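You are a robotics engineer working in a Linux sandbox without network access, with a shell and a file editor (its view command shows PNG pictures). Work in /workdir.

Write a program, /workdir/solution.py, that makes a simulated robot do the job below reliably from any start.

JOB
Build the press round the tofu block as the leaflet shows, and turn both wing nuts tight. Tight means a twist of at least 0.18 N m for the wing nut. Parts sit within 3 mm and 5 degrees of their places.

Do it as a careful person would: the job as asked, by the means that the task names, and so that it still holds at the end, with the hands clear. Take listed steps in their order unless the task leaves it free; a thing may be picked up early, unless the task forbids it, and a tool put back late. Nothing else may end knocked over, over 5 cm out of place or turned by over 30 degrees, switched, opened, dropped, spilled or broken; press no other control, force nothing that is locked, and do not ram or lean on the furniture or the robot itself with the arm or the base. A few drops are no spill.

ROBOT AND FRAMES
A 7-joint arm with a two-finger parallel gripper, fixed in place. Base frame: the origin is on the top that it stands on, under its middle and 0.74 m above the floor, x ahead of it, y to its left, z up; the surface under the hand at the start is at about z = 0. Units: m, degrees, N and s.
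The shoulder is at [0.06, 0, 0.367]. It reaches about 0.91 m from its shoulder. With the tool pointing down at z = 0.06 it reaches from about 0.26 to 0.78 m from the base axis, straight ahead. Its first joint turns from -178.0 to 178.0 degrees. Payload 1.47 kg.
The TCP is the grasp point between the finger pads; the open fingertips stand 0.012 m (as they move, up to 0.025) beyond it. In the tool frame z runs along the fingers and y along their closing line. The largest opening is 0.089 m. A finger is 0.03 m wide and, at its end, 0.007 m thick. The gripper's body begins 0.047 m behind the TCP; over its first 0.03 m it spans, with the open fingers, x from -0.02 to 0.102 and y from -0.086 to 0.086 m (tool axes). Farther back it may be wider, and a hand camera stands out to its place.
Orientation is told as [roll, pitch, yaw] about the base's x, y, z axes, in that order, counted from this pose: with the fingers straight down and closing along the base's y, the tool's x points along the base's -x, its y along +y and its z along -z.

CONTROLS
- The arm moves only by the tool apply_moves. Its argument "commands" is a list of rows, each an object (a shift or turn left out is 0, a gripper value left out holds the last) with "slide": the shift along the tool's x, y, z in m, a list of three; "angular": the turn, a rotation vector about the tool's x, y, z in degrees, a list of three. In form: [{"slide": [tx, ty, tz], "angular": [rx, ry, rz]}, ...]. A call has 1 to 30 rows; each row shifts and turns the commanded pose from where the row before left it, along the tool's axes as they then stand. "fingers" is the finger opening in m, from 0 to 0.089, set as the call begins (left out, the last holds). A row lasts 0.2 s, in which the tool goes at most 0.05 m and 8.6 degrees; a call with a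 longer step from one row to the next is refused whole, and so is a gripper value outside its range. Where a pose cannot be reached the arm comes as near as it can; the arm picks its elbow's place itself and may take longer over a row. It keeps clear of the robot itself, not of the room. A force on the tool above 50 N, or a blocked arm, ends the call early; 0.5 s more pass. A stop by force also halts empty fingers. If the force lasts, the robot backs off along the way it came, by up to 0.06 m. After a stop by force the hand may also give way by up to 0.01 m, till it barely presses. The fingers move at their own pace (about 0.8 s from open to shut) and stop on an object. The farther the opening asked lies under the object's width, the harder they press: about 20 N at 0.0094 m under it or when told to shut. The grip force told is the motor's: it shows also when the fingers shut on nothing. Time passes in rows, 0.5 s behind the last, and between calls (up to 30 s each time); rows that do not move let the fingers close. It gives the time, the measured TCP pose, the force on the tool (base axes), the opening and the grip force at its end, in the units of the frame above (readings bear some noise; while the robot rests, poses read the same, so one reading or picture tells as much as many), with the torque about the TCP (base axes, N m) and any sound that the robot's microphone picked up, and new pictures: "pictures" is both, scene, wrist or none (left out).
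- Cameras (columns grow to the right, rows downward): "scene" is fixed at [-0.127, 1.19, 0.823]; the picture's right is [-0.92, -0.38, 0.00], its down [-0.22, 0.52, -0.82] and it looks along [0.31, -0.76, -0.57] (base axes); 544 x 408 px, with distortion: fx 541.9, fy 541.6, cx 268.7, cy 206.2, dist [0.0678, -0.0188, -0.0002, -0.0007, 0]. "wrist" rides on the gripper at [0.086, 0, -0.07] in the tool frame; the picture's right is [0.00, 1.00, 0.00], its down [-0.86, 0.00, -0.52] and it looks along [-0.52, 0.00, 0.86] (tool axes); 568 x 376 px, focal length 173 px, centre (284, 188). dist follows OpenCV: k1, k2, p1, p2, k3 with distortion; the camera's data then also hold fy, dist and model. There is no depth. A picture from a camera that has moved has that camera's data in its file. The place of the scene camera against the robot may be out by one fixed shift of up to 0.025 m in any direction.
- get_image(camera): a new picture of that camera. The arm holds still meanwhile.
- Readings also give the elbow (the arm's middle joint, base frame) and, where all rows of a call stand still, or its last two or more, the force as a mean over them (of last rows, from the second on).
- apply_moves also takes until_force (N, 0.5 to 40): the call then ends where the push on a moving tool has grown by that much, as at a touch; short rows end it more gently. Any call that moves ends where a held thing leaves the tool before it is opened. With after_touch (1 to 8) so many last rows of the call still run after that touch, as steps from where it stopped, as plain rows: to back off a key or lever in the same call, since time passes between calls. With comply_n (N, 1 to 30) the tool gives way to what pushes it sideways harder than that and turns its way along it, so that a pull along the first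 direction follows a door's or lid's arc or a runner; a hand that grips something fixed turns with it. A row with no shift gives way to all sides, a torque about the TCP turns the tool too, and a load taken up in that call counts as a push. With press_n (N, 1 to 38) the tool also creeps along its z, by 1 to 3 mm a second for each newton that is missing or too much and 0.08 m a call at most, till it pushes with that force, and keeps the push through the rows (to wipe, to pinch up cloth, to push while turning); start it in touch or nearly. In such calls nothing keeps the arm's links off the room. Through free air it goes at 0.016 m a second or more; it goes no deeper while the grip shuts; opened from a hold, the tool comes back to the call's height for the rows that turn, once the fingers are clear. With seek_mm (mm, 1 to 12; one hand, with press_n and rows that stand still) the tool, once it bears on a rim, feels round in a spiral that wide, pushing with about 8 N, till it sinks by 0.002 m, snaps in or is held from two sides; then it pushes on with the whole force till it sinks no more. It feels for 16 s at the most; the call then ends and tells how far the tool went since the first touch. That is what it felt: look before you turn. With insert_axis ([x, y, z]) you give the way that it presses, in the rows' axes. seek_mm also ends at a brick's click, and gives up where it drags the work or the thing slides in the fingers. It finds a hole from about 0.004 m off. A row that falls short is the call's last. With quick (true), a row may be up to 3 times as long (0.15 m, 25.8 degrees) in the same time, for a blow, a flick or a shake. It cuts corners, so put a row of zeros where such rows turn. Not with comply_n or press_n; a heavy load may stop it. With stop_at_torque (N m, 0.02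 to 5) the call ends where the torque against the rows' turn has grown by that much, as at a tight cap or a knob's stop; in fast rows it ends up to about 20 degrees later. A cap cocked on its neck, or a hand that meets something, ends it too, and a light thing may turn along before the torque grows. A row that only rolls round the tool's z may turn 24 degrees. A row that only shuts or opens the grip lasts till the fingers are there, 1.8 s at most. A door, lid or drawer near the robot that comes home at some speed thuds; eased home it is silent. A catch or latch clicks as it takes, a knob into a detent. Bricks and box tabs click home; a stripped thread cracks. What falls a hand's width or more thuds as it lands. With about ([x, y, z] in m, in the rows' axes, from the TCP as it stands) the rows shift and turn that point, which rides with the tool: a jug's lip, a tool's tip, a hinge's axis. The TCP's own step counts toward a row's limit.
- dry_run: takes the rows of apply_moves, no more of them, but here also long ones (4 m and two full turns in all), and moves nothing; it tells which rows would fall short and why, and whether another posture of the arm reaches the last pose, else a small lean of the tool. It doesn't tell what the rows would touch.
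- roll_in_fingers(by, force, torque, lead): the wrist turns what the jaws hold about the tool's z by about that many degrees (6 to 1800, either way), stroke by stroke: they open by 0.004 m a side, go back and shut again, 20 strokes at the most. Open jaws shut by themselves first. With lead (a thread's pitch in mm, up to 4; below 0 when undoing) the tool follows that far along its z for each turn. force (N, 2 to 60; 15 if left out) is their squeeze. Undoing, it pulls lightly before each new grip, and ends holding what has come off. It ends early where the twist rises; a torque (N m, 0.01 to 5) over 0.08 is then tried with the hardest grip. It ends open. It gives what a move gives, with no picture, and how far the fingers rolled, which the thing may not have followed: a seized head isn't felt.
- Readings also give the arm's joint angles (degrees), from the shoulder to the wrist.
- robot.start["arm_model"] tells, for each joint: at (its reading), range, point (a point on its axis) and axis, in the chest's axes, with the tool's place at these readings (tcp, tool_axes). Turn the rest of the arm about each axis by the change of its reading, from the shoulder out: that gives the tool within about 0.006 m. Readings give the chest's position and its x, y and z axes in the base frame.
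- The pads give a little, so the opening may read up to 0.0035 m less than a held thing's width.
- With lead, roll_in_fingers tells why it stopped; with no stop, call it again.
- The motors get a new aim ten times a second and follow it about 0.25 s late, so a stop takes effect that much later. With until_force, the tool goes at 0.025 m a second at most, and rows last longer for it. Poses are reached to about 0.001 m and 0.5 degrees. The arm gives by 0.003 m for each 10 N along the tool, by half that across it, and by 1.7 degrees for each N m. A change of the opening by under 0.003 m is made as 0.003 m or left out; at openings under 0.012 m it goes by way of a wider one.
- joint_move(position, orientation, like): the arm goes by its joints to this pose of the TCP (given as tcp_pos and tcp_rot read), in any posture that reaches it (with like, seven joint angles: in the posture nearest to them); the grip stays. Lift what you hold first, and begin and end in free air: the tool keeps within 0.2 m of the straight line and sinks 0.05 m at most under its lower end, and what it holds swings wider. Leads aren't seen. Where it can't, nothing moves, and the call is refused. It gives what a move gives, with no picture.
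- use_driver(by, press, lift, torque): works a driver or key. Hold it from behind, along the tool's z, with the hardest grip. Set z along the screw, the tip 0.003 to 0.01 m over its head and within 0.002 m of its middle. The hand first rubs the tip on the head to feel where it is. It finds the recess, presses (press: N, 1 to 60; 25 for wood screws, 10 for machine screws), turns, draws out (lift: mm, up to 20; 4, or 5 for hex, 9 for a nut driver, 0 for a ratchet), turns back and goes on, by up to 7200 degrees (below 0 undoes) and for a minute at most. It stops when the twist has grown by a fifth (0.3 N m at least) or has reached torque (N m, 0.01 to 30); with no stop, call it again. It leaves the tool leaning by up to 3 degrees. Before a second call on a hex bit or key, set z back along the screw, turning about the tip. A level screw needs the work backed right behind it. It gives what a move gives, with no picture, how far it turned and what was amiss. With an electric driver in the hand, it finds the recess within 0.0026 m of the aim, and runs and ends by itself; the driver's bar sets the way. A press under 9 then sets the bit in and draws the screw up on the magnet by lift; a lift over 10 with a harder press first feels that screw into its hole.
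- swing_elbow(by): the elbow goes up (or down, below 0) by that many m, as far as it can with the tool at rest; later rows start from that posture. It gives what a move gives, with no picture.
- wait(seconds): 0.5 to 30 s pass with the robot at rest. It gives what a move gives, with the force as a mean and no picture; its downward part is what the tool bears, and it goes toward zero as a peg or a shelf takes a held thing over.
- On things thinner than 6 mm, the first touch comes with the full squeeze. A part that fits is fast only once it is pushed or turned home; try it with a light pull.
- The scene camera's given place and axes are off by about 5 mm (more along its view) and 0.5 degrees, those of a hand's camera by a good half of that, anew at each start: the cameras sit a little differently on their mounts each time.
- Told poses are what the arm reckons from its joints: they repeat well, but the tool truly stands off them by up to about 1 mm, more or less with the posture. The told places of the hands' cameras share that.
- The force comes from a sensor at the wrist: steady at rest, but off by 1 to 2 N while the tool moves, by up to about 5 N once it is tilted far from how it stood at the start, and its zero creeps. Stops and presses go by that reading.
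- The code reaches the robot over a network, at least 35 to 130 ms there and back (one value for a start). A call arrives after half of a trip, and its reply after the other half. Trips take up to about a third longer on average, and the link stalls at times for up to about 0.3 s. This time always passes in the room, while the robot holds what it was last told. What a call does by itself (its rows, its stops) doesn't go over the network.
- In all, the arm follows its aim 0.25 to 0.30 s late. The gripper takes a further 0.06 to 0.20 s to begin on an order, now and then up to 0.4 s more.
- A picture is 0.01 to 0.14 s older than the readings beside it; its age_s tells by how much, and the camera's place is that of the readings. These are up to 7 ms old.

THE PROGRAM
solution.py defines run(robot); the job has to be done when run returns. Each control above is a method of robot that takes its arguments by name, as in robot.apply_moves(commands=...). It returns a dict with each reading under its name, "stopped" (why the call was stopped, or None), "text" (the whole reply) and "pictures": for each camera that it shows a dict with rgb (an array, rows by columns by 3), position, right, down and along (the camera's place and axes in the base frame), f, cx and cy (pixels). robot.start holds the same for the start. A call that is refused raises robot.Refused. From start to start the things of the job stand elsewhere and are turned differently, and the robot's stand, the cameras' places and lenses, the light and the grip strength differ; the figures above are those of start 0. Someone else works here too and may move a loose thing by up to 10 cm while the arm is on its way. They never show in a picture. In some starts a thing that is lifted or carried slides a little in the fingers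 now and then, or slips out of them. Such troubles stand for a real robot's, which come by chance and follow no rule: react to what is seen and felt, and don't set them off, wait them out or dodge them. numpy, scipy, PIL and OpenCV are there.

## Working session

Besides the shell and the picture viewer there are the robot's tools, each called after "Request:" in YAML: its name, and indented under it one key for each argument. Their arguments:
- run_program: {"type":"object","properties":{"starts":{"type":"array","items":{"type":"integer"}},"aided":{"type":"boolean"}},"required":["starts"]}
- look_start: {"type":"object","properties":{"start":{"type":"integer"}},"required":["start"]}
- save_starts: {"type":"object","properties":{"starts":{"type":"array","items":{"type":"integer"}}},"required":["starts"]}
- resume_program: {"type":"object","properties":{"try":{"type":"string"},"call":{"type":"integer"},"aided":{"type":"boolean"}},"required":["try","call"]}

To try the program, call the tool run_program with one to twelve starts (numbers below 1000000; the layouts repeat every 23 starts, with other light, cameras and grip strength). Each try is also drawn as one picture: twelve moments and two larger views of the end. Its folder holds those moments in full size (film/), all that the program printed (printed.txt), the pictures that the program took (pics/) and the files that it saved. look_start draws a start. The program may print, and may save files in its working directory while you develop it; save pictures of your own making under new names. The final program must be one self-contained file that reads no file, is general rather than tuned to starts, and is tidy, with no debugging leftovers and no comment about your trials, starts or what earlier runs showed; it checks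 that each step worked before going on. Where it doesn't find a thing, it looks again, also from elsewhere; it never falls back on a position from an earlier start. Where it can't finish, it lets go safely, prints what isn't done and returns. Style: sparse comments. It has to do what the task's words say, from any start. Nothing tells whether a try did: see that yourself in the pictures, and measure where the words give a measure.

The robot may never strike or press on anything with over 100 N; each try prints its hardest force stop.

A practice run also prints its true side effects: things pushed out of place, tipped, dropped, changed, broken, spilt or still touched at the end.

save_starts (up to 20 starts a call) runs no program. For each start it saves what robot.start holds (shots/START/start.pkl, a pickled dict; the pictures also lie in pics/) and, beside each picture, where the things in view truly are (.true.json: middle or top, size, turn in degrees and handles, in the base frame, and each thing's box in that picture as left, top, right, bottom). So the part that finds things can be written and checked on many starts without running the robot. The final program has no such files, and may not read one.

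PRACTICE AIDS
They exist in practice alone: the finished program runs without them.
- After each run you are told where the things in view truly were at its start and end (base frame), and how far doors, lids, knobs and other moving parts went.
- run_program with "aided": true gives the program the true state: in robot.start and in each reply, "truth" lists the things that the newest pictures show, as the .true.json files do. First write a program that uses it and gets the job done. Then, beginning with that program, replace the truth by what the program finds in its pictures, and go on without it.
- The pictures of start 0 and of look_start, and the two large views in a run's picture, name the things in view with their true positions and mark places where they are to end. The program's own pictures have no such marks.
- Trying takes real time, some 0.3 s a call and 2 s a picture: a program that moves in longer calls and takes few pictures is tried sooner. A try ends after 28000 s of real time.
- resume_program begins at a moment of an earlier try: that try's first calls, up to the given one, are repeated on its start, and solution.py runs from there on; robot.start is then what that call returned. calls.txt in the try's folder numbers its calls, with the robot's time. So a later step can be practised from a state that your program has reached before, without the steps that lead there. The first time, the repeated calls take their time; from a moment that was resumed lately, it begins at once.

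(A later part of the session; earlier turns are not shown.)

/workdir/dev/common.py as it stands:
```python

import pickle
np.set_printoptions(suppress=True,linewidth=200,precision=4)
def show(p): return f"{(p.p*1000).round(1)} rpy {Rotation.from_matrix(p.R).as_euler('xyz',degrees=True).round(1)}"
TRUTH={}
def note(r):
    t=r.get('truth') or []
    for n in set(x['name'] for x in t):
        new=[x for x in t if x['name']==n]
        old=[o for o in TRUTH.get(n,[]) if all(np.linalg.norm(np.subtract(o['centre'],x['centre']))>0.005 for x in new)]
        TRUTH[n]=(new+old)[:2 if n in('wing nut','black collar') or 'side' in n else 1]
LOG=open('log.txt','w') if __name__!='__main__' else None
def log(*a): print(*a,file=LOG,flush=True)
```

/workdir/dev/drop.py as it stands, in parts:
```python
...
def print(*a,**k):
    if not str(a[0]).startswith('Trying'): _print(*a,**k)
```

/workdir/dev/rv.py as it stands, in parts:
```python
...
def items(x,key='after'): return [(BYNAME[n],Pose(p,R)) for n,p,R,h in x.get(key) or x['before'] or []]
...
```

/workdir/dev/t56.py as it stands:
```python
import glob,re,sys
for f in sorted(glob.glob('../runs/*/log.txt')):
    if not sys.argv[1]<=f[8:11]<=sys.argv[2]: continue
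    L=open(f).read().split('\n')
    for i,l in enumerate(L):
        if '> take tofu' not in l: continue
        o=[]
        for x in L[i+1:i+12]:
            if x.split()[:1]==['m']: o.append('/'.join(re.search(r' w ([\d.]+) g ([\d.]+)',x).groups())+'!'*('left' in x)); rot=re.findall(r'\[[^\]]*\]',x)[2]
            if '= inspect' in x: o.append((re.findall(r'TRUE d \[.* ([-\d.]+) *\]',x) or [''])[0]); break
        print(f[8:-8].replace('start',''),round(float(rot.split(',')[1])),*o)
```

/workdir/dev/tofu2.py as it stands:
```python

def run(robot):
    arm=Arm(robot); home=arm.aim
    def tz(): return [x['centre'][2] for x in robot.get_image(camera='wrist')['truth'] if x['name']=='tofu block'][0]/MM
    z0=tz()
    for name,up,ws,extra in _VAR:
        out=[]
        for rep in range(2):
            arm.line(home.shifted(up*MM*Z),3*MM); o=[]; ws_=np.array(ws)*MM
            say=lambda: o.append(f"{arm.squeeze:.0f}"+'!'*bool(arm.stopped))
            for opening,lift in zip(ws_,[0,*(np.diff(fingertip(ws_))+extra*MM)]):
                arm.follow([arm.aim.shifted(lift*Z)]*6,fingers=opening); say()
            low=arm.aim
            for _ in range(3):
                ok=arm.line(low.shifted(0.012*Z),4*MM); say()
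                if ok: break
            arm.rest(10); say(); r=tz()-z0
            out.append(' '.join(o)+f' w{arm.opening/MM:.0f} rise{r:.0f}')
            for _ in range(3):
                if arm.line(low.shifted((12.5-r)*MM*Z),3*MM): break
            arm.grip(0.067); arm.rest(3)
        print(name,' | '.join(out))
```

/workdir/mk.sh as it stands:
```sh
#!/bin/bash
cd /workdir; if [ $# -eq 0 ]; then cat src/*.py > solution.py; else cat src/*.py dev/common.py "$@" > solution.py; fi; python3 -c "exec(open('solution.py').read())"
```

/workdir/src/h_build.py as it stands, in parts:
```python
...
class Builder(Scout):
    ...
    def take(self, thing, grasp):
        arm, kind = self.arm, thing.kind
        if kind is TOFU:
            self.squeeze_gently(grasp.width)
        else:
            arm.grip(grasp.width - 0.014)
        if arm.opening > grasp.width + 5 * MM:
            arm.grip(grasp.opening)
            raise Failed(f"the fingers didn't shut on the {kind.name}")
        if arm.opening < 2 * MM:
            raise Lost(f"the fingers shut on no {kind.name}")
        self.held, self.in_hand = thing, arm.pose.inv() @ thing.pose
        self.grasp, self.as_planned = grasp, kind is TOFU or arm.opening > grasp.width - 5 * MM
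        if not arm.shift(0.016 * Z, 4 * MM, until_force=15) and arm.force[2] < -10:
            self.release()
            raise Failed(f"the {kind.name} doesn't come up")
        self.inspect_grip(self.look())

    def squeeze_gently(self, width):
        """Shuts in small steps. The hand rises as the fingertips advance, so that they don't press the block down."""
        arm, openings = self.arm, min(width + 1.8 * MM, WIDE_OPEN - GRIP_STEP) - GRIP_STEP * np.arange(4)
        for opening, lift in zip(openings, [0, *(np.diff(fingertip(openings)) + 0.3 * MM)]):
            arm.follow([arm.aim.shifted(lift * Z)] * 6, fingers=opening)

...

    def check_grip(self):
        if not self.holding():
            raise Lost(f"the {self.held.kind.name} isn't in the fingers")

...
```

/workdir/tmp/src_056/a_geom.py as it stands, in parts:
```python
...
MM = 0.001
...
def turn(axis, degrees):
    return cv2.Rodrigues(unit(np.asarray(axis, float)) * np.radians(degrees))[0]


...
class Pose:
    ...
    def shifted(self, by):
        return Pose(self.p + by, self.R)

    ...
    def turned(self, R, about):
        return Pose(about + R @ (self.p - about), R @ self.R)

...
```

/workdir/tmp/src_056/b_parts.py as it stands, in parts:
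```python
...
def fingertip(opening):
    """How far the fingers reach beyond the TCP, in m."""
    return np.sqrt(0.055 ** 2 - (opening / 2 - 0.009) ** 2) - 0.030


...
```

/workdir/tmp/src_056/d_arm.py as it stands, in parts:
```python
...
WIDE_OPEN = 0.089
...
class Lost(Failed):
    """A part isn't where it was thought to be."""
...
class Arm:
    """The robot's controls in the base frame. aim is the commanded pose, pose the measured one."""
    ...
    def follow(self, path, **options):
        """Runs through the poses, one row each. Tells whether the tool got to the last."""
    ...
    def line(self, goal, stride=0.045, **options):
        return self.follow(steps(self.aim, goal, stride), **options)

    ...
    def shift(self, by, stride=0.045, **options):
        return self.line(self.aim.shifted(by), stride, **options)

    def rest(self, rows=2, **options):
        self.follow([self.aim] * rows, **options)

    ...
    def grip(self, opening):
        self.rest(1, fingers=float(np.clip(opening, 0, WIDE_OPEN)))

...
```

Request:
resume_program:
  try: "056_start101"
  call: 48
  aided: true

```text
start 101: the program ran to its end; ended at 371 s after 189 calls; force stops 0; side effects: none; picture: runs/070_start101/film.png
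truly, at the start (base frame, m): tofu press base middle [0.283, 0.301, 0.07], turned -106.0 degrees; tofu block middle [0.227, 0.089, 0.028], turned 175.0 degrees; long mould side middle [0.199, 0.601, 0.041], turned -90.0 degrees; short mould side middle [0.349, 0.601, 0.037], turned -90.0 degrees; black collar middle [0.367, 0.104, 0.016], turned 176.0 degrees; long mould side middle [0.274, 0.601, 0.041], turned -90.0 degrees; short mould side middle [0.424, 0.601, 0.037], turned -90.0 degrees; black collar middle [0.268, -0.064, 0.016], turned 9.0 degrees; press lid middle [0.21, -0.121, 0.03], turned -87.0 degrees; press bar middle [0.435, -0.058, 0.018], turned 132.0 degrees; wing nut middle [0.314, -0.087, 0.021], turned -87.0 degrees; wing nut middle [0.411, -0.201, 0.019], turned 103.0 degrees; green board middle [0.314, 0.621, 0.011], turned -90.0 degrees
truly, at the end (base frame, m): tofu press base middle [0.283, 0.301, 0.07], turned -106.0 degrees; tofu block middle [0.226, 0.089, 0.028], turned 175.0 degrees; long mould side middle [0.199, 0.601, 0.041], turned -90.0 degrees; short mould side middle [0.349, 0.601, 0.037], turned -90.0 degrees; black collar middle [0.367, 0.104, 0.016], turned 176.0 degrees; long mould side middle [0.274, 0.601, 0.041], turned -90.0 degrees; short mould side middle [0.424, 0.601, 0.037], turned -90.0 degrees; black collar middle [0.268, -0.064, 0.016], turned 9.0 degrees; press lid middle [0.21, -0.121, 0.03], turned -87.0 degrees; press bar middle [0.435, -0.058, 0.018], turned 132.0 degrees; wing nut middle [0.314, -0.086, 0.021], turned -87.0 degrees; wing nut middle [0.411, -0.198, 0.019], turned 103.0 degrees; teal board middle [0.302, -0.047, 0.005], turned -87.0 degrees; tofu press leaflet middle [0.595, 0.31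, 0.133], turned -92.0 degrees
D 0 1! 9! 6! 6! 5! 3 3 w48 rise0 | 0 0 2 1! 3 3 w48 rise11
up6 0 0 1! 6! 5! 4 4 w48 rise0 | 0 0 3 3 3 4 w48 rise12
up11 0 0 1! 7! 9! 3 2 w48 rise0 | 0 0 2 3 3 3 w48 rise12
deep3 0 0 2 10! 3 3 w48 rise12 | 0 0 2 7! 4 4 w48 rise12
3st 0 2 3 2 2 w49 rise13 | 0 0 3 3 2 w48 rise12
3st-up6 0 0 2! 2 2 w50 rise11 | 0 0 1! 2 2 w50 rise11
2st-up6 0 2 2 2 w50 rise12 | 0 3 4 3 w48 rise13
1st-up6 2 1 2 w50 rise12 | 4 4 4 w48 rise12
up6-nolift 0 0 2 6! 2 3 w48 rise12 | 0 1 2 5 4 3 w48 rise12
```

Request:
resume_program:
  try: "055_start33"
  call: 47
  aided: true

```text
start 33: the program ran to its end; ended at 384 s after 195 calls; force stops 0; side effects: none; picture: runs/071_start33/film.png
truly, at the start (base frame, m): tofu press base middle [0.337, 0.166, 0.07], turned -172.0 degrees; tofu block middle [0.236, -0.048, 0.028], turned 123.0 degrees; long mould side middle [0.198, 0.52, 0.041], turned -90.0 degrees; short mould side middle [0.348, 0.52, 0.037], turned -90.0 degrees; black collar middle [0.319, 0.02, 0.016], turned 110.0 degrees; long mould side middle [0.273, 0.52, 0.041], turned -90.0 degrees; short mould side middle [0.423, 0.52, 0.037], turned -90.0 degrees; black collar middle [0.492, -0.077, 0.006], turned -91.0 degrees; press lid middle [0.215, -0.252, 0.03], turned -16.0 degrees; press bar middle [0.384, -0.172, 0.018], turned 78.0 degrees; wing nut middle [0.27, -0.183, 0.019], turned -150.0 degrees; wing nut middle [0.453, -0.198, 0.019], turned 6.0 degrees; tofu press leaflet middle [0.596, 0.216, 0.133], turned -92.0 degrees; teal board middle [0.299, -0.125, 0.005], turned -94.0 degrees
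truly, at the end (base frame, m): tofu press base middle [0.337, 0.166, 0.07], turned -172.0 degrees; tofu block middle [0.233, -0.043, 0.028], turned 123.0 degrees; long mould side middle [0.198, 0.52, 0.041], turned -90.0 degrees; short mould side middle [0.348, 0.52, 0.037], turned -90.0 degrees; black collar middle [0.319, 0.02, 0.016], turned 110.0 degrees; long mould side middle [0.273, 0.52, 0.041], turned -90.0 degrees; short mould side middle [0.423, 0.52, 0.037], turned -90.0 degrees; press lid middle [0.215, -0.252, 0.03], turned -16.0 degrees; wing nut middle [0.273, -0.182, 0.019], turned -150.0 degrees; teal board middle [0.299, -0.125, 0.005], turned -94.0 degrees; tofu press leaflet middle [0.596, 0.216, 0.133], turned -92.0 degrees
D 0 2 4! 0 10! 5! 3 3 w49 rise0 | 0 0 2! 6! 0! 6 4 w47 rise0
up6 0 0 2 10! 4 4 w47 rise0 | 0 0 2 4 3 4 w48 rise13
up11 0 0 2 4 4 4 w48 rise12 | 0 0 2! 6! 2 3 w48 rise12
deep3 0 0 1 5! 8! 8! 5 6 w47 rise0 | 0 0 2 4 3 4 w48 rise13
3st 0 1 4! 3 3 w48 rise12 | 0 0! 2! 1 2 w50 rise9
3st-up6 0 0! 4 4 3 w48 rise12 | 0 1 3 3 3 w48 rise12
2st-up6 0 4 3 4 w48 rise12 | 0 3 3 3 w48 rise12
1st-up6 3 3 4 w48 rise12 | 4 4 4 w48 rise12
up6-nolift 0 0 2 9! 2! 2 6! w48 rise0 | 0 0 1 2! 7! 4! 3! 6! w51 rise0
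```

```bash
cd /workdir/dev; python3 t56.py 000 043 | cut -c1-150; grep -n -A8 "def take" ../tmp/src_025/h_build.py | grep -i -A3 tofu; ls -d ../runs/04[5-9]* | tr '\n' ' ' | sed 's#../runs/##g'
```

```text
013_9 20 88.9/0.1 78.0/0.1 67.9/0.0 67.9/0.1 67.9/0.0 50.3/3.7 50.3/4.4 49.9/3.0
013_9 20 88.9/0.1 77.6/0.0 67.5/0.2 67.5/0.0 67.5/0.1 46.4/0.1 59.3/0.0!
013_9 19 88.9/0.1 78.0/0.0 67.9/0.1 67.9/0.0 67.9/0.0 49.9/3.2 49.9/3.3 49.9/3.2
013_9 0 78.0/0.0 88.9/0.0 88.9/0.2
013_9 10 88.9/0.0 78.0/0.0 67.9/0.0 67.9/0.1 67.9/0.0 49.9/4.1 49.9/4.3 49.5/3.0
013_9 20 73.7/0.0 73.7/0.0 77.6/0.0 67.5/0.0
013_9 19 73.7/0.0 77.6/0.0 67.5/0.0 67.5/0.0
013_9 15 67.5/0.0 67.5/0.1 67.5/0.1 73.7/0.0 63.6/0.0 63.6/0.1 63.6/0.0 50.7/2.7
013_9 14 78.0/0.1 78.0/0.1 74.1/0.1 64.0/0.1 64.0/0.1
013_9 15 78.0/0.1 74.1/0.1 64.0/0.1 64.0/0.1 64.0/0.0 51.1/4.7 51.1/5.2 50.7/4.6
015_9 10 67.9/0.1 67.9/0.1 56.9/0.1 53.0/1.5 51.1/3.2 49.5/5.0 49.5/4.4 49.1/4.3 -0.9
016_5 20 68.0/0.0 68.0/0.1 56.8/0.1 53.6/0.2 51.7/2.0 49.2/4.2 49.2/4.7 49.2/3.3 -5.3
016_9 10 67.9/0.0 67.9/0.0 56.9/0.1 47.2/7.9 53.8/0.5! 53.8/0.7 53.8/0.4 53.8/1.0 53.8/0.6 53.8/1.1
016_9 20 67.9/0.1 67.9/0.1 57.3/0.3 53.0/1.0 51.1/3.0 49.1/4.1 49.1/4.5 49.1/4.3 -2.1
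025_0 15 64.0/0.1 64.0/0.0 57.3/1.4 54.5/1.6 51.9/3.5 50.4/4.4 50.4/4.7 50.4/4.4 -11.1
025_0 10 67.6/0.1 67.6/0.0 56.8/0.1 53.6/0.1 50.8/0.1 47.6/0.0 47.6/0.0 47.6/0.2
025_0 10 67.6/0.0 67.6/0.0 56.8/0.1 54.0/1.1 51.9/2.4 49.1/4.4 49.1/4.9 49.1/2.8 0.4
025_1 15 63.9/0.0 63.9/0.0 63.9/0.0 88.7/0.1 88.7/0.0
025_1 15 63.9/0.1 63.9/0.0 63.9/0.0 88.7/0.1
025_2 10 68.1/0.0 68.1/0.1 56.8/0.0 53.1/1.1 50.4/3.5 48.3/5.9 48.3/5.8 48.3/5.1 -0.6
025_3 10 67.7/0.0 67.7/0.0 56.9/0.1 54.0/0.7 51.1/3.1 49.0/5.0 49.0/4.9 49.0/4.8 -0.7
025_3 10 68.0/0.1 68.0/0.1 56.9/0.1 54.0/1.1! 50.8/2.5 49.0/5.2 49.0/5.0 49.0/4.0 -0.5
025_3 10 68.0/0.0 68.0/0.1 56.9/0.1 54.0/0.9! 50.8/3.3 49.0/5.3 49.0/5.3 49.0/4.4 -1.3
025_4 15 63.9/0.0 63.9/0.0 57.3/0.1 54.1/1.6 51.5/4.0 49.7/5.1 49.7/5.7 49.7/5.2 -1.
025_6 10 67.5/0.0 67.5/0.1 56.8/0.9 53.5/2.7 52.5/3.7! 54.0/4.5! 48.8/4.2 48.8/4.3 -0.8
025_7 20 68.0/0.1 68.0/0.0 56.8/0.1 53.2/1.4 50.4/3.4 48.4/6.1 48.4/5.7 48.4/5.4 -1.1
025_9 10 67.9/0.1 67.9/0.1 56.9/0.1 53.8/0.8! 51.1/3.2 49.9/2.9! 51.5/8.4! 49.1/2.9! 5.9
025_9 7 67.9/0.1 67.9/0.1 56.9/0.2 53.8/0.2 50.7/2.0 48.0/3.3 48.0/3.2 48.0/3.3 -2.7
030_1 0 68.9/0.0 68.9/0.1 62.7/0.0 62.7/0.2 60.0/0.3 60.0/0.6 56.8/2.2! 56.8/2.4 54.1/3.0 54.1/3.0
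030_1 20 66.8/0.1 66.8/0.0 56.8/0.0 56.8/0.0 53.6/0.9! 54.1/0.8 50.8/3.1 50.8/2.5 48.8/5.2 48.8/4.8
030_2 20 66.7/0.1 66.7/0.2 56.8/0.0 56.8/0.1 53.1/1.8 53.1/1.1 50.4/3.5 50.4/3.4 49.9/7.2! 50.8/8.7!
030_4 10 68.8/0.1 68.8/0.0 62.1/0.1 62.1/0.0 59.6/1.4 59.6/0.8 56.4/2.1 56.4/2.0! 54.5/2.7 54.5/3.1
034_12 10 61.9/0.1 61.9/0.0 59.5/1.2 59.5/0.8 56.9/2.1! 56.9/2.0 55.9/2.1! 53.6/3.6 52.0/5.8 51.2/5.3
034_12 9 61.9/0.0 61.9/0.0 59.2/0.6 59.2/0.6 56.4/1.2! 56.4/1.7 55.2/4.6! 54.0/3.2! 53.6/1.3! 6.3
034_12 -1 63.6/0.2 63.6/0.0 60.0/0.1 60.0/0.5 56.9/1.7! 56.9/1.5 56.9/5.6! 55.2/1.7 54.0/0.7!
034_12 0 62.8/0.0 62.8/0.1 60.0/0.4 60.0/0.0 56.9/2.0! 56.4/1.8 55.2/4.7! 63.6/1.0! 52.4/4.7 52.8/4.5
034_13 0 63.7/0.1 63.7/0.1 60.8/0.5 60.8/0.0 57.6/2.1 57.6/2.5! 54.7/2.7 54.7/3.0! 52.9/5.2 52.9/5.1
034_16 10 56.9/0.1 56.9/0.0 56.6/1.9! 54.2/1.3 50.7/3.3 50.7/3.0 48.8/4.0 48.8/4.6 48.8/4.5 0.2
034_17 0 63.6/0.0 63.6/0.1 60.8/0.3 60.8/0.4 57.6/1.9! 57.2/1.6 55.6/2.4 55.6/2.6 52.4/5.3 52.4/5.4
034_17 10 56.8/0.1 56.8/0.1 53.6/1.2! 53.6/0.6 51.6/2.7 51.6/2.3 49.2/3.8 49.2/5.0 49.2/4.3 -0.4
034_20 10 62.3/0.0 62.3/0.1 59.7/0.3! 59.7/0.4 56.4/2.3! 56.4/1.6 53.6/2.9 53.6/3.3 51.7/5.1 51.7/5.5
034_22 20 56.9/0.1 56.9/0.1 55.1/0.0! 51.1/0.2 51.1/2.6 51.1/2.5 49.3/4.2 49.3/4.0 49.3/3.5 0.3
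035_0 20
035_12 20
035_13 20
036_0 20
036_12 20
036_13 20
038_0 -15 88.8/0.1 88.8/0.0 86.4/1.3 86.4/0.9 84.0/2.5 83.6/2.6 81.6/3.1 81.2/2.3 79.2/3.7 79.2/3.5
038_12 -15 88.8/0.2 88.8/0.0 85.2/1.1 85.2/1.3 82.8/1.8! 82.8/1.2 80.8/2.6 80.8/3.0 78.8/11.0! 77.5/3.7
038_16 10 57.3/0.1 57.3/0.1 55.0/1.3! 52.6/8.3 53.8/7.8! 51.5/3.0 51.1/2.1 -0.3
038_3 20 56.9/0.0 56.9/0.7 53.6/1.6 53.6/1.5 51.5/2.6 51.5/2.8 49.0/5.6 49.0/5.0 48.2/5.4 -0.7
038_5 10 56.8/0.1 56.8/0.0 53.6/0.7 53.6/1.8 51.7/2.5 51.7/2.3 49.2/4.4 49.2/4.7 49.2/4.2 -0.5
038_8 -5 88.4/0.1 88.4/0.1 85.8/1.1 85.8/0.9 82.9/1.4! 82.9/1.3 80.7/5.2! 79.9/3.1 79.9/2.6 -0.4
040_10 20 56.8/0.1 56.8/0.1 54.1/0.8! 54.1/1.1 51.3/2.7 51.3/2.4 49.0/4.7 49.0/5.2 49.0/4.9 0.1
040_11 10 56.8/0.6 56.8/0.2 53.1/1.1 53.1/2.0 50.5/3.4 50.5/3.4 48.4/5.3 48.4/5.6 48.4/4.7 -0.
040_14 20 56.7/0.1 56.7/0.1 53.1/1.3 53.1/1.1 52.1/3.9! 51.2/2.9 50.4/8.3! 50.0/5.5! 50.4/6.5! 12.2
040_14 20 56.7/0.1 56.7/0.0 54.4/0.6 54.4/0.8 49.6/2.7 49.6/3.1 48.3/4.4 48.1/4.0 48.1/3.4 -0.7
040_15 -15 88.6/0.1 88.6/0.0 85.8/0.8 86.1/0.6 83.6/1.3 83.6/1.7 80.5/3.1 80.5/2.5 78.0/3.8 78.0/3.8
040_6 10 56.5/0.1 56.5/0.1 53.2/1.7 53.2/1.4 54.0/5.4! 55.3/1.9! 57.3/1.3! 16.
040_7 10 56.8/0.1 56.8/0.1 53.2/1.5 53.2/1.1 50.8/5.9! 50.0/3.0 50.0/3.9 -1.1
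042_11 11 57.1/0.0 57.1/0.0 53.6/0.5 53.6/1.1 50.8/2.7 50.8/2.8 50.8/9.3! 48.7/4.8 48.4/4.4 
043_11 11 57.1/0.0 57.1/0.1 53.6/0.6 53.6/1.2 50.8/3.1 50.8/3.1 49.9/9.6! 50.8/9.2! 48.4/3.7 
045_start11 046_start11 047_start3 048_start10 048_start16 048_start5 
```

```bash
cd /workdir; grep -h "> take tofu" runs/040_start6/log.txt runs/038_start12/log.txt | cut -c1-140; sed -i 's/for rep in range(2)/for rep in range(_REP)/; s/arm.grip(0.067); arm.rest(3)/arm.grip(w0); arm.rest(3)/; s/home=arm.aim$/home=arm.aim; w0=min(arm.opening,0.089)/' dev/tofu2.py; echo "    if _HARD: arm.line(home,3*MM); arm.grip(_HARD); arm.rest(5); print('hard',arm.squeeze,arm.opening); arm.grip(w0); arm.shift(0.05*Z)" >> dev/tofu2.py; cat > tmp/ch.py <<'E'
_REP=5;_HARD=0.038
_VAR=[('1st49',0,[49],.3),('1st47.5',0,[47.5],.3),('2st',0,[56,48.5],.3)]
E
./mk.sh dev/tofu2.py tmp/ch.py
```

```text
  > take tofu [225.6  60.7  28.1] rpy [ 0.   0.  75.9] . call 47
  > take tofu [207.4 103.2  27.4] rpy [-0.  -0.  90.9] . call 47
```

Request:
resume_program:
  try: "055_start33"
  call: 47
  aided: true

```text
start 33: the program ran to its end; ended at 293 s after 138 calls; force stops 0; side effects: tp tofu broken; picture: runs/072_start33/film.png
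truly, at the start (base frame, m): tofu press base middle [0.337, 0.166, 0.07], turned -172.0 degrees; tofu block middle [0.236, -0.048, 0.028], turned 123.0 degrees; long mould side middle [0.198, 0.52, 0.041], turned -90.0 degrees; short mould side middle [0.348, 0.52, 0.037], turned -90.0 degrees; black collar middle [0.319, 0.02, 0.016], turned 110.0 degrees; long mould side middle [0.273, 0.52, 0.041], turned -90.0 degrees; short mould side middle [0.423, 0.52, 0.037], turned -90.0 degrees; black collar middle [0.492, -0.077, 0.006], turned -91.0 degrees; press lid middle [0.215, -0.252, 0.03], turned -16.0 degrees; press bar middle [0.384, -0.172, 0.018], turned 78.0 degrees; wing nut middle [0.27, -0.183, 0.019], turned -150.0 degrees; wing nut middle [0.453, -0.198, 0.019], turned 6.0 degrees; tofu press leaflet middle [0.596, 0.216, 0.133], turned -92.0 degrees; teal board middle [0.299, -0.125, 0.005], turned -94.0 degrees
truly, at the end (base frame, m): tofu press base middle [0.337, 0.166, 0.07], turned -172.0 degrees; tofu block middle [0.235, -0.047, 0.028], turned 123.0 degrees; long mould side middle [0.198, 0.52, 0.041], turned -90.0 degrees; short mould side middle [0.348, 0.52, 0.037], turned -90.0 degrees; black collar middle [0.319, 0.02, 0.016], turned 110.0 degrees; long mould side middle [0.273, 0.52, 0.041], turned -90.0 degrees; short mould side middle [0.423, 0.52, 0.037], turned -90.0 degrees; press lid middle [0.215, -0.252, 0.03], turned -16.0 degrees; press bar middle [0.384, -0.172, 0.018], turned 78.0 degrees; wing nut middle [0.273, -0.182, 0.019], turned -150.0 degrees; teal board middle [0.299, -0.125, 0.005], turned -94.0 degrees; tofu press leaflet middle [0.596, 0.216, 0.133], turned -92.0 degrees
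1st49 8! 7! 5! 3 4 w49 rise0 | 4 4 4 w48 rise11 | 2 2 3 w50 rise11 | 3 3 2 w50 rise11 | 3 2 2 w50 rise11
1st47.5 9! 10! 4 3 w49 rise0 | 10! 7! 8! 3 4 w48 rise0 | 4 3 3 w48 rise11 | 5 4 4 w48 rise12 | 8! 6! 3! 9! 3 w48 rise0
2st 0 3 2 2 w49 rise11 | 0 4 4 4 w47 rise12 | 0 3 2 2 w49 rise12 | 0 3 3 3 w49 rise12 | 0 4 4 4 w47 rise12
hard 14.2 0.0413
```

```bash
cd /workdir; cat > dev/tofu2.py <<'E'

def run(robot):
    arm=Arm(robot); home=arm.aim; w0=min(arm.opening,0.089); rng=np.random.default_rng(1); res={}
    def T(): return np.array([x['centre'] for x in robot.get_image(camera='wrist')['truth'] if x['name']=='tofu block'][0])
    t0=t=T()
    for rep in range(_REP):
        for name,up,ws,extra,rows in _VAR:
            arm.line(home.shifted(up*MM*Z+(t-t0)*[1,1,0]+home.y*rng.uniform(-1,1)*MM*(w0<0.08)).turned(turn(Z,rng.uniform(-1,1)),home.p),3*MM); o=[]; ws_=np.array(ws)*MM
            say=lambda: o.append(bool(arm.stopped) or arm.squeeze>6.5)
            for opening,lift in zip(ws_,[0,*(np.diff(fingertip(ws_))+extra*MM)]):
                arm.follow([arm.aim.shifted(lift*Z)]*rows,fingers=opening); say()
            low=arm.aim
            for _ in range(3):
                ok=arm.line(low.shifted(0.012*Z),4*MM); say()
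                if ok: break
            arm.rest(5); say(); t=T(); r=(t-t0)[2]/MM
            res.setdefault(name,[]).append(('X' if r<9 else '!' if any(o[len(ws)-1:]) else '.',arm.squeeze))
            for _ in range(3):
                if arm.line(low.shifted((12.5-r)*MM*Z),3*MM): break
            arm.grip(w0); arm.rest(3)
    for k,v in res.items(): print(k,''.join(x[0] for x in v),min(x[1] for x in v),np.median([x[1] for x in v]))
E
cat > tmp/ch.py <<'E'
_REP=9
_VAR=[('56-48.5',0,[56,48.5],.3,6),('56-49.5',0,[56,49.5],.3,6),('54-48.5',0,[54,48.5],.3,6),('56-48.5up5',5,[56,48.5],.3,6),('56-48.5+2',0,[56,48.5],2,6),('3st',0,[55.5,52.4,49.3],.3,6),('D',0,[57,53.9,50.8,47.7],.3,6)]
E
./mk.sh dev/tofu2.py tmp/ch.py
```

```text
(no output)
```

Request:
resume_program:
  try: "055_start33"
  call: 47
  aided: true

```text
start 33: the program ran to its end; ended at 917 s after 613 calls; force stops 0; side effects: none; picture: runs/073_start33/film.png
truly, at the start (base frame, m): tofu press base middle [0.337, 0.166, 0.07], turned -172.0 degrees; tofu block middle [0.236, -0.048, 0.028], turned 123.0 degrees; long mould side middle [0.198, 0.52, 0.041], turned -90.0 degrees; short mould side middle [0.348, 0.52, 0.037], turned -90.0 degrees; black collar middle [0.319, 0.02, 0.016], turned 110.0 degrees; long mould side middle [0.273, 0.52, 0.041], turned -90.0 degrees; short mould side middle [0.423, 0.52, 0.037], turned -90.0 degrees; black collar middle [0.492, -0.077, 0.006], turned -91.0 degrees; press lid middle [0.215, -0.252, 0.03], turned -16.0 degrees; press bar middle [0.384, -0.172, 0.018], turned 78.0 degrees; wing nut middle [0.27, -0.183, 0.019], turned -150.0 degrees; wing nut middle [0.453, -0.198, 0.019], turned 6.0 degrees; tofu press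 leaflet middle [0.596, 0.216, 0.133], turned -92.0 degrees; teal board middle [0.299, -0.125, 0.005], turned -94.0 degrees
truly, at the end (base frame, m): tofu press base middle [0.337, 0.166, 0.07], turned -172.0 degrees; tofu block middle [0.231, -0.04, 0.028], turned 123.0 degrees; long mould side middle [0.198, 0.52, 0.041], turned -90.0 degrees; short mould side middle [0.348, 0.52, 0.037], turned -90.0 degrees; black collar middle [0.319, 0.02, 0.016], turned 110.0 degrees; long mould side middle [0.273, 0.52, 0.041], turned -90.0 degrees; short mould side middle [0.423, 0.52, 0.037], turned -90.0 degrees; press lid middle [0.215, -0.252, 0.03], turned -16.0 degrees; wing nut middle [0.273, -0.182, 0.019], turned -150.0 degrees; teal board middle [0.299, -0.125, 0.005], turned -94.0 degrees; tofu press leaflet middle [0.596, 0.216, 0.133], turned -92.0 degrees
56-48.5 X....X... 2.1 4.2
56-49.5 .!.X.XX.. 1.5 2.3
54-48.5 !..X..... 2.0 2.8
56-48.5up5 ......... 2.1 3.3
56-48.5+2 ......... 1.6 3.4
3st X.X.!.... 1.5 2.8
D .XXX.XXXX 2.4 3.7
```

Request:
resume_program:
  try: "056_start101"
  call: 48
  aided: true

```text
start 101: the program ran to its end; ended at 889 s after 610 calls; force stops 0; side effects: none; picture: runs/074_start101/film.png
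truly, at the start (base frame, m): tofu press base middle [0.283, 0.301, 0.07], turned -106.0 degrees; tofu block middle [0.227, 0.089, 0.028], turned 175.0 degrees; long mould side middle [0.199, 0.601, 0.041], turned -90.0 degrees; short mould side middle [0.349, 0.601, 0.037], turned -90.0 degrees; black collar middle [0.367, 0.104, 0.016], turned 176.0 degrees; long mould side middle [0.274, 0.601, 0.041], turned -90.0 degrees; short mould side middle [0.424, 0.601, 0.037], turned -90.0 degrees; black collar middle [0.268, -0.064, 0.016], turned 9.0 degrees; press lid middle [0.21, -0.121, 0.03], turned -87.0 degrees; press bar middle [0.435, -0.058, 0.018], turned 132.0 degrees; wing nut middle [0.314, -0.087, 0.021], turned -87.0 degrees; wing nut middle [0.411, -0.201, 0.019], turned 103.0 degrees; green board middle [0.314, 0.621, 0.011], turned -90.0 degrees
truly, at the end (base frame, m): tofu press base middle [0.283, 0.301, 0.07], turned -106.0 degrees; tofu block middle [0.223, 0.088, 0.028], turned 175.0 degrees; long mould side middle [0.199, 0.601, 0.041], turned -90.0 degrees; short mould side middle [0.349, 0.601, 0.037], turned -90.0 degrees; black collar middle [0.367, 0.104, 0.016], turned 176.0 degrees; long mould side middle [0.274, 0.601, 0.041], turned -90.0 degrees; short mould side middle [0.424, 0.601, 0.037], turned -90.0 degrees; black collar middle [0.267, -0.064, 0.016], turned 9.0 degrees; press lid middle [0.21, -0.121, 0.03], turned -87.0 degrees; press bar middle [0.435, -0.058, 0.018], turned 132.0 degrees; wing nut middle [0.314, -0.086, 0.021], turned -87.0 degrees; wing nut middle [0.411, -0.199, 0.019], turned 104.0 degrees; teal board middle [0.302, -0.047, 0.005], turned -87.0 degrees; tofu press leaflet middle [0.595, 0.31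, 0.133], turned -92.0 degrees
56-48.5 !........ 2.5 4.3
56-49.5 ........! 1.0 2.6
54-48.5 ......... 1.7 2.6
56-48.5up5 .....!... 2.2 3.6
56-48.5+2 X..!..... 1.2 2.8
3st !!!X..!!! 1.4 2.2
D XXX!XX!.X 2.4 3.3
```

Request:
resume_program:
  try: "040_start6"
  call: 47
  aided: true

```text
start 6: the program ran to its end; ended at 929 s after 629 calls; force stops 0; side effects: none; picture: runs/075_start6/film.png
truly, at the start (base frame, m): tofu press base middle [0.306, 0.286, 0.07], turned -18.0 degrees; tofu block middle [0.226, 0.061, 0.028], turned -104.0 degrees; long mould side middle [0.191, 0.585, 0.041], turned -92.0 degrees; short mould side middle [0.341, 0.581, 0.037], turned -92.0 degrees; black collar middle [0.372, 0.064, 0.016], turned 171.0 degrees; long mould side middle [0.266, 0.583, 0.041], turned -92.0 degrees; short mould side middle [0.416, 0.579, 0.037], turned -92.0 degrees; black collar middle [0.283, -0.074, 0.016], turned -88.0 degrees; press lid middle [0.218, -0.1, 0.03], turned -90.0 degrees; press bar middle [0.413, -0.03, 0.018], turned -90.0 degrees; wing nut middle [0.365, -0.037, 0.019], turned -132.0 degrees; wing nut middle [0.331, -0.185, 0.019], turned -141.0 degrees; green board middle [0.306, 0.602, 0.011], turned -92.0 degrees
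truly, at the end (base frame, m): tofu press base middle [0.306, 0.286, 0.07], turned -18.0 degrees; tofu block middle [0.216, 0.057, 0.028], turned -104.0 degrees; long mould side middle [0.191, 0.585, 0.041], turned -92.0 degrees; short mould side middle [0.341, 0.581, 0.037], turned -92.0 degrees; black collar middle [0.372, 0.064, 0.016], turned 171.0 degrees; long mould side middle [0.266, 0.583, 0.041], turned -92.0 degrees; short mould side middle [0.416, 0.579, 0.037], turned -92.0 degrees; black collar middle [0.283, -0.074, 0.016], turned -88.0 degrees; press lid middle [0.218, -0.1, 0.03], turned -90.0 degrees; press bar middle [0.413, -0.03, 0.018], turned -90.0 degrees; wing nut middle [0.363, -0.039, 0.019], turned -131.0 degrees; wing nut middle [0.339, -0.204, 0.011], turned 142.0 degrees; teal board middle [0.313, -0.03, 0.005], turned -90.0 degrees; tofu press leaflet middle [0.601, 0.302, 0.133], turned -89.0 degrees
56-48.5 !X!X.!..X 2.9 3.5
56-49.5 ...X!X..X 2.2 2.8
54-48.5 X..X..!XX 0.9 3.7
56-48.5up5 .......!. 3.0 3.5
56-48.5+2 XX.XXX.X. 3.1 3.6
3st XX!X!XXXX 1.6 2.8
D .XXX!.X.. 2.4 3.8
```

```bash
cd /workdir; cat > tmp/ch.py <<'E'
_REP=10
_VAR=[('56-48.5up5',5,[56,48.5],.3,6),('56-48up8',8,[56,48],.3,6),('56-48up11',11,[56,48],.3,6),('58-48up8',8,[58,48],.3,6),('48up8',8,[48],.3,6),('56-47up8',8,[56,47],.3,6)]
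E
./mk.sh dev/tofu2.py tmp/ch.py
```

```text
(no output)
```

Request:
resume_program:
  try: "055_start33"
  call: 47
  aided: true

```text
start 33: the program ran to its end; ended at 815 s after 549 calls; force stops 0; side effects: none; picture: runs/076_start33/film.png
truly, at the start (base frame, m): tofu press base middle [0.337, 0.166, 0.07], turned -172.0 degrees; tofu block middle [0.236, -0.048, 0.028], turned 123.0 degrees; long mould side middle [0.198, 0.52, 0.041], turned -90.0 degrees; short mould side middle [0.348, 0.52, 0.037], turned -90.0 degrees; black collar middle [0.319, 0.02, 0.016], turned 110.0 degrees; long mould side middle [0.273, 0.52, 0.041], turned -90.0 degrees; short mould side middle [0.423, 0.52, 0.037], turned -90.0 degrees; black collar middle [0.492, -0.077, 0.006], turned -91.0 degrees; press lid middle [0.215, -0.252, 0.03], turned -16.0 degrees; press bar middle [0.384, -0.172, 0.018], turned 78.0 degrees; wing nut middle [0.27, -0.183, 0.019], turned -150.0 degrees; wing nut middle [0.453, -0.198, 0.019], turned 6.0 degrees; tofu press leaflet middle [0.596, 0.216, 0.133], turned -92.0 degrees; teal board middle [0.299, -0.125, 0.005], turned -94.0 degrees
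truly, at the end (base frame, m): tofu press base middle [0.337, 0.166, 0.07], turned -172.0 degrees; tofu block middle [0.228, -0.041, 0.028], turned 123.0 degrees; long mould side middle [0.198, 0.52, 0.041], turned -90.0 degrees; short mould side middle [0.348, 0.52, 0.037], turned -90.0 degrees; black collar middle [0.319, 0.02, 0.016], turned 110.0 degrees; long mould side middle [0.273, 0.52, 0.041], turned -90.0 degrees; short mould side middle [0.423, 0.52, 0.037], turned -90.0 degrees; press lid middle [0.215, -0.252, 0.03], turned -16.0 degrees; wing nut middle [0.273, -0.182, 0.019], turned -150.0 degrees; teal board middle [0.299, -0.125, 0.005], turned -94.0 degrees; tofu press leaflet middle [0.596, 0.216, 0.133], turned -92.0 degrees
56-48.5up5 X....X.X.. 2.7 4.15
56-48up8 X......... 2.4 4.35
56-48up11 X....X.... 2.1 4.25
58-48up8 X!...X..X. 1.6 2.9
48up8 .!...X!..X 1.9 3.1500000000000004
56-47up8 .........X 3.2 3.45
```

Request:
resume_program:
  try: "040_start6"
  call: 47
  aided: true

```text
start 6: the program ran to its end; ended at 811 s after 551 calls; force stops 0; side effects: none; picture: runs/077_start6/film.png
truly, at the start (base frame, m): tofu press base middle [0.306, 0.286, 0.07], turned -18.0 degrees; tofu block middle [0.226, 0.061, 0.028], turned -104.0 degrees; long mould side middle [0.191, 0.585, 0.041], turned -92.0 degrees; short mould side middle [0.341, 0.581, 0.037], turned -92.0 degrees; black collar middle [0.372, 0.064, 0.016], turned 171.0 degrees; long mould side middle [0.266, 0.583, 0.041], turned -92.0 degrees; short mould side middle [0.416, 0.579, 0.037], turned -92.0 degrees; black collar middle [0.283, -0.074, 0.016], turned -88.0 degrees; press lid middle [0.218, -0.1, 0.03], turned -90.0 degrees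; press bar middle [0.413, -0.03, 0.018], turned -90.0 degrees; wing nut middle [0.365, -0.037, 0.019], turned -132.0 degrees; wing nut middle [0.331, -0.185, 0.019], turned -141.0 degrees; green board middle [0.306, 0.602, 0.011], turned -92.0 degrees
truly, at the end (base frame, m): tofu press base middle [0.306, 0.286, 0.07], turned -18.0 degrees; tofu block middle [0.211, 0.06, 0.028], turned -104.0 degrees; long mould side middle [0.191, 0.585, 0.041], turned -92.0 degrees; short mould side middle [0.341, 0.581, 0.037], turned -92.0 degrees; black collar middle [0.372, 0.064, 0.016], turned 171.0 degrees; long mould side middle [0.266, 0.583, 0.041], turned -92.0 degrees; short mould side middle [0.416, 0.579, 0.037], turned -92.0 degrees; black collar middle [0.283, -0.074, 0.016], turned -88.0 degrees; press lid middle [0.218, -0.1, 0.03], turned -90.0 degrees; press bar middle [0.413, -0.03, 0.018], turned -90.0 degrees; wing nut middle [0.366, -0.036, 0.019], turned -132.0 degrees; wing nut middle [0.333, -0.184, 0.019], turned -141.0 degrees; teal board middle [0.313, -0.03, 0.005], turned -90.0 degrees; tofu press leaflet middle [0.601, 0.302, 0.133], turned -89.0 degrees
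56-48.5up5 X.....X..! 2.4 2.8
56-48up8 !!.X.X.!.. 1.0 3.35
56-48up11 X.!X.XX..X 2.7 3.4
58-48up8 X.XX.....X 1.1 3.6500000000000004
48up8 ..X.!...!! 2.6 3.4
56-47up8 X.......X. 3.9 4.15
```

```bash
cd /workdir; ./ed.sh <<'E'
cut('h_build','    def squeeze_gently(self, width):','    def check_grip(self):','''    def squeeze_gently(self, grasp):
        """The fingers may chatter on the soft block and shake it loose. Grips anew till its weight hangs calmly."""
        arm, tool = self.arm, self.arm.aim
        loose, snug = min(grasp.width + MM, WIDE_OPEN), grasp.width - max(7.6 * MM, grasp.width / 8)
        raised = tool.shifted((fingertip(snug) - fingertip(loose) + 0.3 * MM) * Z)
        for _ in range(8):
            arm.rest(6, fingers=loose)
            unloaded = arm.force[2]
            arm.follow([raised] * 6, fingers=snug)
            if arm.shift(4 * MM * Z) and arm.rest(3) and unloaded - arm.force[2] > 0.8 and arm.squeeze > 1.5:
                return
            arm.grip(grasp.opening)
            arm.line(tool, 2 * MM, until_force=4)
        raise Lost("the tofu doesn't come up")

    def holding(self):
        if self.held and self.arm.squeeze <= 1:
            self.arm.rest(3)  # On a soft thing the reading can dip for a moment.
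        return bool(self.held) and self.arm.squeeze > 1 and self.arm.opening > 2 * MM

''')
sub('h_build','self.squeeze_gently(grasp.width)','self.squeeze_gently(grasp)')
sub('d_arm','''        self.follow([self.aim] * rows, **options)''','''        return self.follow([self.aim] * rows, **options)''')
E
grep -n "def check_grip" -B24 -A3 src/h_build.py | tail -12; ./mk.sh dev/trace.py dev/tofu_only.py
```

```text
126-            arm.line(tool, 2 * MM, until_force=4)
127-        raise Lost("the tofu doesn't come up")
128-
129-    def holding(self):
130-        if self.held and self.arm.squeeze <= 1:
131-            self.arm.rest(3)  # On a soft thing the reading can dip for a moment.
132-        return bool(self.held) and self.arm.squeeze > 1 and self.arm.opening > 2 * MM
133-
134:    def check_grip(self):
135-        if not self.holding():
136-            raise Lost(f"the {self.held.kind.name} isn't in the fingers")
137-
```

Request:
run_program:
  starts: [33,101,6,12,15]
  aided: true

```text
start 33: the program ran to its end; ended at 149 s after 82 calls; force stops 0; side effects: none; picture: runs/078_start33/film.png
truly, at the start (base frame, m): tofu press base middle [0.337, 0.166, 0.07], turned -172.0 degrees; tofu block middle [0.236, -0.048, 0.028], turned 123.0 degrees; long mould side middle [0.198, 0.52, 0.041], turned -90.0 degrees; short mould side middle [0.348, 0.52, 0.037], turned -90.0 degrees; black collar middle [0.319, 0.02, 0.016], turned 110.0 degrees; long mould side middle [0.273, 0.52, 0.041], turned -90.0 degrees; short mould side middle [0.423, 0.52, 0.037], turned -90.0 degrees; black collar middle [0.492, -0.077, 0.006], turned -91.0 degrees; press lid middle [0.215, -0.252, 0.03], turned -16.0 degrees; press bar middle [0.384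, -0.172, 0.018], turned 78.0 degrees; wing nut middle [0.27, -0.183, 0.019], turned -150.0 degrees; wing nut middle [0.453, -0.198, 0.019], turned 6.0 degrees; tofu press leaflet middle [0.596, 0.216, 0.133], turned -92.0 degrees; teal board middle [0.299, -0.125, 0.005], turned -94.0 degrees
truly, at the end (base frame, m): tofu press base middle [0.337, 0.166, 0.07], turned -172.0 degrees; tofu block middle [0.337, 0.166, 0.046], turned 8.0 degrees; long mould side middle [0.198, 0.52, 0.041], turned -90.0 degrees; short mould side middle [0.348, 0.52, 0.037], turned -90.0 degrees; black collar middle [0.319, 0.02, 0.016], turned 110.0 degrees; long mould side middle [0.273, 0.52, 0.041], turned -90.0 degrees; short mould side middle [0.423, 0.52, 0.037], turned -90.0 degrees; black collar middle [0.492, -0.077, 0.006], turned -91.0 degrees; press lid middle [0.215, -0.252, 0.03], turned -16.0 degrees; press bar middle [0.384, -0.172, 0.018], turned 78.0 degrees; wing nut middle [0.273, -0.182, 0.019], turned -150.0 degrees; wing nut middle [0.45, -0.198, 0.019], turned 6.0 degrees; tofu press leaflet middle [0.596, 0.216, 0.133], turned -92.0 degrees; teal board middle [0.299, -0.125, 0.005], turned -94.0 degrees; green board middle [0.313, 0.54, 0.011], turned -90.0 degrees
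The press is built and both wing nuts are tight.
cpu 38 pics 21 clock 148.9

start 101: the program ran to its end; ended at 137 s after 70 calls; force stops 0; side effects: none; picture: runs/078_start101/film.png
truly, at the start (base frame, m): tofu press base middle [0.283, 0.301, 0.07], turned -106.0 degrees; tofu block middle [0.227, 0.089, 0.028], turned 175.0 degrees; long mould side middle [0.199, 0.601, 0.041], turned -90.0 degrees; short mould side middle [0.349, 0.601, 0.037], turned -90.0 degrees; black collar middle [0.367, 0.104, 0.016], turned 176.0 degrees; long mould side middle [0.274, 0.601, 0.041], turned -90.0 degrees; short mould side middle [0.424, 0.601, 0.037], turned -90.0 degrees; black collar middle [0.268, -0.064, 0.016], turned 9.0 degrees; press lid middle [0.21, -0.121, 0.03], turned -87.0 degrees; press bar middle [0.435, -0.058, 0.018], turned 132.0 degrees; wing nut middle [0.314, -0.087, 0.021], turned -87.0 degrees; wing nut middle [0.411, -0.201, 0.019], turned 103.0 degrees; green board middle [0.314, 0.621, 0.011], turned -90.0 degrees
truly, at the end (base frame, m): tofu press base middle [0.283, 0.301, 0.07], turned -106.0 degrees; tofu block middle [0.283, 0.301, 0.046], turned 74.0 degrees; long mould side middle [0.199, 0.601, 0.041], turned -90.0 degrees; short mould side middle [0.349, 0.601, 0.037], turned -90.0 degrees; black collar middle [0.367, 0.104, 0.016], turned 176.0 degrees; long mould side middle [0.274, 0.601, 0.041], turned -90.0 degrees; short mould side middle [0.424, 0.601, 0.037], turned -90.0 degrees; black collar middle [0.268, -0.064, 0.016], turned 9.0 degrees; press lid middle [0.21, -0.121, 0.03], turned -87.0 degrees; wing nut middle [0.314, -0.087, 0.021], turned -87.0 degrees; wing nut middle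 [0.411, -0.198, 0.019], turned 103.0 degrees; tofu press leaflet middle [0.595, 0.31, 0.133], turned -92.0 degrees; green board middle [0.314, 0.621, 0.011], turned -90.0 degrees; teal board middle [0.302, -0.047, 0.005], turned -87.0 degrees
The press is built and both wing nuts are tight.
cpu 38 pics 21 clock 137.3

start 6: the program ran to its end; ended at 163 s after 82 calls; force stops 0; side effects: none; picture: runs/078_start6/film.png
truly, at the start (base frame, m): tofu press base middle [0.306, 0.286, 0.07], turned -18.0 degrees; tofu block middle [0.226, 0.061, 0.028], turned -104.0 degrees; long mould side middle [0.191, 0.585, 0.041], turned -92.0 degrees; short mould side middle [0.341, 0.581, 0.037], turned -92.0 degrees; black collar middle [0.372, 0.064, 0.016], turned 171.0 degrees; long mould side middle [0.266, 0.583, 0.041], turned -92.0 degrees; short mould side middle [0.416, 0.579, 0.037], turned -92.0 degrees; black collar middle [0.283, -0.074, 0.016], turned -88.0 degrees; press lid middle [0.218, -0.1, 0.03], turned -90.0 degrees; press bar middle [0.413, -0.03, 0.018], turned -90.0 degrees; wing nut middle [0.365, -0.037, 0.019], turned -132.0 degrees; wing nut middle [0.331, -0.185, 0.019], turned -141.0 degrees; green board middle [0.306, 0.602, 0.011], turned -92.0 degrees
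truly, at the end (base frame, m): tofu press base middle [0.306, 0.286, 0.07], turned -18.0 degrees; tofu block middle [0.306, 0.286, 0.046], turned -18.0 degrees; long mould side middle [0.191, 0.585, 0.041], turned -92.0 degrees; short mould side middle [0.341, 0.581, 0.037], turned -92.0 degrees; black collar middle [0.372, 0.064, 0.016], turned 171.0 degrees; long mould side middle [0.266, 0.583, 0.041], turned -92.0 degrees; short mould side middle [0.416, 0.579, 0.037], turned -92.0 degrees; black collar middle [0.283, -0.074, 0.016], turned -88.0 degrees; press lid middle [0.218, -0.1, 0.03], turned -90.0 degrees; press bar middle [0.413, -0.03, 0.018], turned -90.0 degrees; wing nut middle [0.363, -0.04, 0.019], turned -132.0 degrees; wing nut middle [0.338, -0.205, 0.011], turned 145.0 degrees; tofu press leaflet middle [0.601, 0.302, 0.133], turned -89.0 degrees; teal board middle [0.313, -0.03, 0.005], turned -90.0 degrees; green board middle [0.306, 0.602, 0.011], turned -92.0 degrees
Trying again: the tofu isn't where it was.
The press is built and both wing nuts are tight.
cpu 50 pics 25 clock 162.9

start 12: the program ran to its end; ended at 222 s after 112 calls; force stops 0; side effects: none; picture: runs/078_start12/film.png
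truly, at the start (base frame, m): tofu press base middle [0.302, 0.333, 0.07], turned -89.0 degrees; tofu block middle [0.208, 0.104, 0.028], turned -89.0 degrees; long mould side middle [0.198, 0.62, 0.041], turned -90.0 degrees; short mould side middle [0.348, 0.62, 0.037], turned -90.0 degrees; black collar middle [0.273, 0.112, 0.016], turned -173.0 degrees; long mould side middle [0.273, 0.62, 0.041], turned -90.0 degrees; short mould side middle [0.423, 0.62, 0.037], turned -90.0 degrees; black collar middle [0.456, 0.06, 0.016], turned 22.0 degrees; press lid middle [0.235, -0.077, 0.03], turned 34.0 degrees; press bar middle [0.404, 0.031, 0.018], turned -89.0 degrees; wing nut middle [0.461, -0.063, 0.019], turned 126.0 degrees; wing nut middle [0.362, -0.139, 0.009], turned 105.0 degrees; green board middle [0.313, 0.64, 0.011], turned -90.0 degrees; tofu press leaflet middle [0.59, 0.388, 0.133], turned -90.0 degrees
truly, at the end (base frame, m): tofu press base middle [0.299, 0.334, 0.07], turned -91.0 degrees; tofu block middle [0.298, 0.334, 0.046], turned 87.0 degrees; long mould side middle [0.198, 0.62, 0.041], turned -90.0 degrees; short mould side middle [0.348, 0.62, 0.037], turned -90.0 degrees; black collar middle [0.273, 0.112, 0.016], turned -173.0 degrees; long mould side middle [0.273, 0.62, 0.041], turned -90.0 degrees; short mould side middle [0.423, 0.62, 0.037], turned -90.0 degrees; press lid middle [0.235, -0.077, 0.03], turned 34.0 degrees; press bar middle [0.404, 0.031, 0.018], turned -89.0 degrees; wing nut middle [0.46, -0.06, 0.019], turned 126.0 degrees; wing nut middle [0.362, -0.139, 0.009], turned 105.0 degrees; tofu press leaflet middle [0.59, 0.388, 0.133], turned -90.0 degrees; green board middle [0.313, 0.64, 0.011],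 turned -90.0 degrees; teal board middle [0.304, 0.03, 0.005], turned -89.0 degrees
Trying again: the tofu isn't in the fingers.
Trying again: the hand didn't get there (stopped in row 1: the held thing left the tool; the commanded pose is now the measured one).
The press is built and both wing nuts are tight.
cpu 65 pics 30 clock 221.8

start 15: the program ran to its end; ended at 129 s after 68 calls; force stops 0; side effects: none; picture: runs/078_start15/film.png
truly, at the start (base frame, m): tofu press base middle [0.34, -0.319, 0.07], turned 179.0 degrees; tofu block middle [0.113, -0.218, 0.028], turned 179.0 degrees; long mould side middle [0.67, -0.198, 0.041], turned -180.0 degrees; short mould side middle [0.67, -0.348, 0.037], turned -180.0 degrees; black collar middle [0.152, -0.389, 0.016], turned -175.0 degrees; long mould side middle [0.67, -0.273, 0.041], turned -180.0 degrees; short mould side middle [0.67, -0.423, 0.037], turned -180.0 degrees; black collar middle [-0.062, -0.456, 0.016], turned -151.0 degrees; press lid middle [-0.091, -0.237, 0.03], turned -163.0 degrees; press bar middle [0.042, -0.487, 0.017], turned 69.0 degrees; wing nut middle [0.073, -0.316, 0.019], turned -93.0 degrees; wing nut middle [-0.039, -0.386, 0.019], turned -115.0 degrees; tofu press leaflet middle [0.381, -0.595, 0.133], turned -179.0 degrees; teal board middle [0.037, -0.312, 0.005], turned 179.0 degrees
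truly, at the end (base frame, m): tofu press base middle [0.34, -0.319, 0.07], turned 179.0 degrees; tofu block middle [0.34, -0.318, 0.046], turned 179.0 degrees; long mould side middle [0.67, -0.198, 0.041], turned -180.0 degrees; short mould side middle [0.67, -0.348, 0.037], turned -180.0 degrees; black collar middle [0.152, -0.389, 0.016], turned -175.0 degrees; long mould side middle [0.67, -0.273, 0.041], turned -180.0 degrees; short mould side middle [0.67, -0.423, 0.037], turned -180.0 degrees; black collar middle [-0.062, -0.456, 0.016], turned -151.0 degrees; press lid middle [-0.091, -0.237, 0.03], turned -163.0 degrees; press bar middle [0.042, -0.487, 0.017], turned 69.0 degrees; wing nut middle [0.073, -0.313, 0.019], turned -93.0 degrees; wing nut middle [-0.038, -0.384, 0.019], turned -115.0 degrees; tofu press leaflet middle [0.381, -0.595, 0.133], turned -179.0 degrees; teal board middle [0.037, -0.312, 0.005], turned 179.0 degrees; green board middle [0.69, -0.313, 0.011], turned -180.0 degrees
The press is built and both wing nuts are tight.
cpu 34 pics 21 clock 129.4
```

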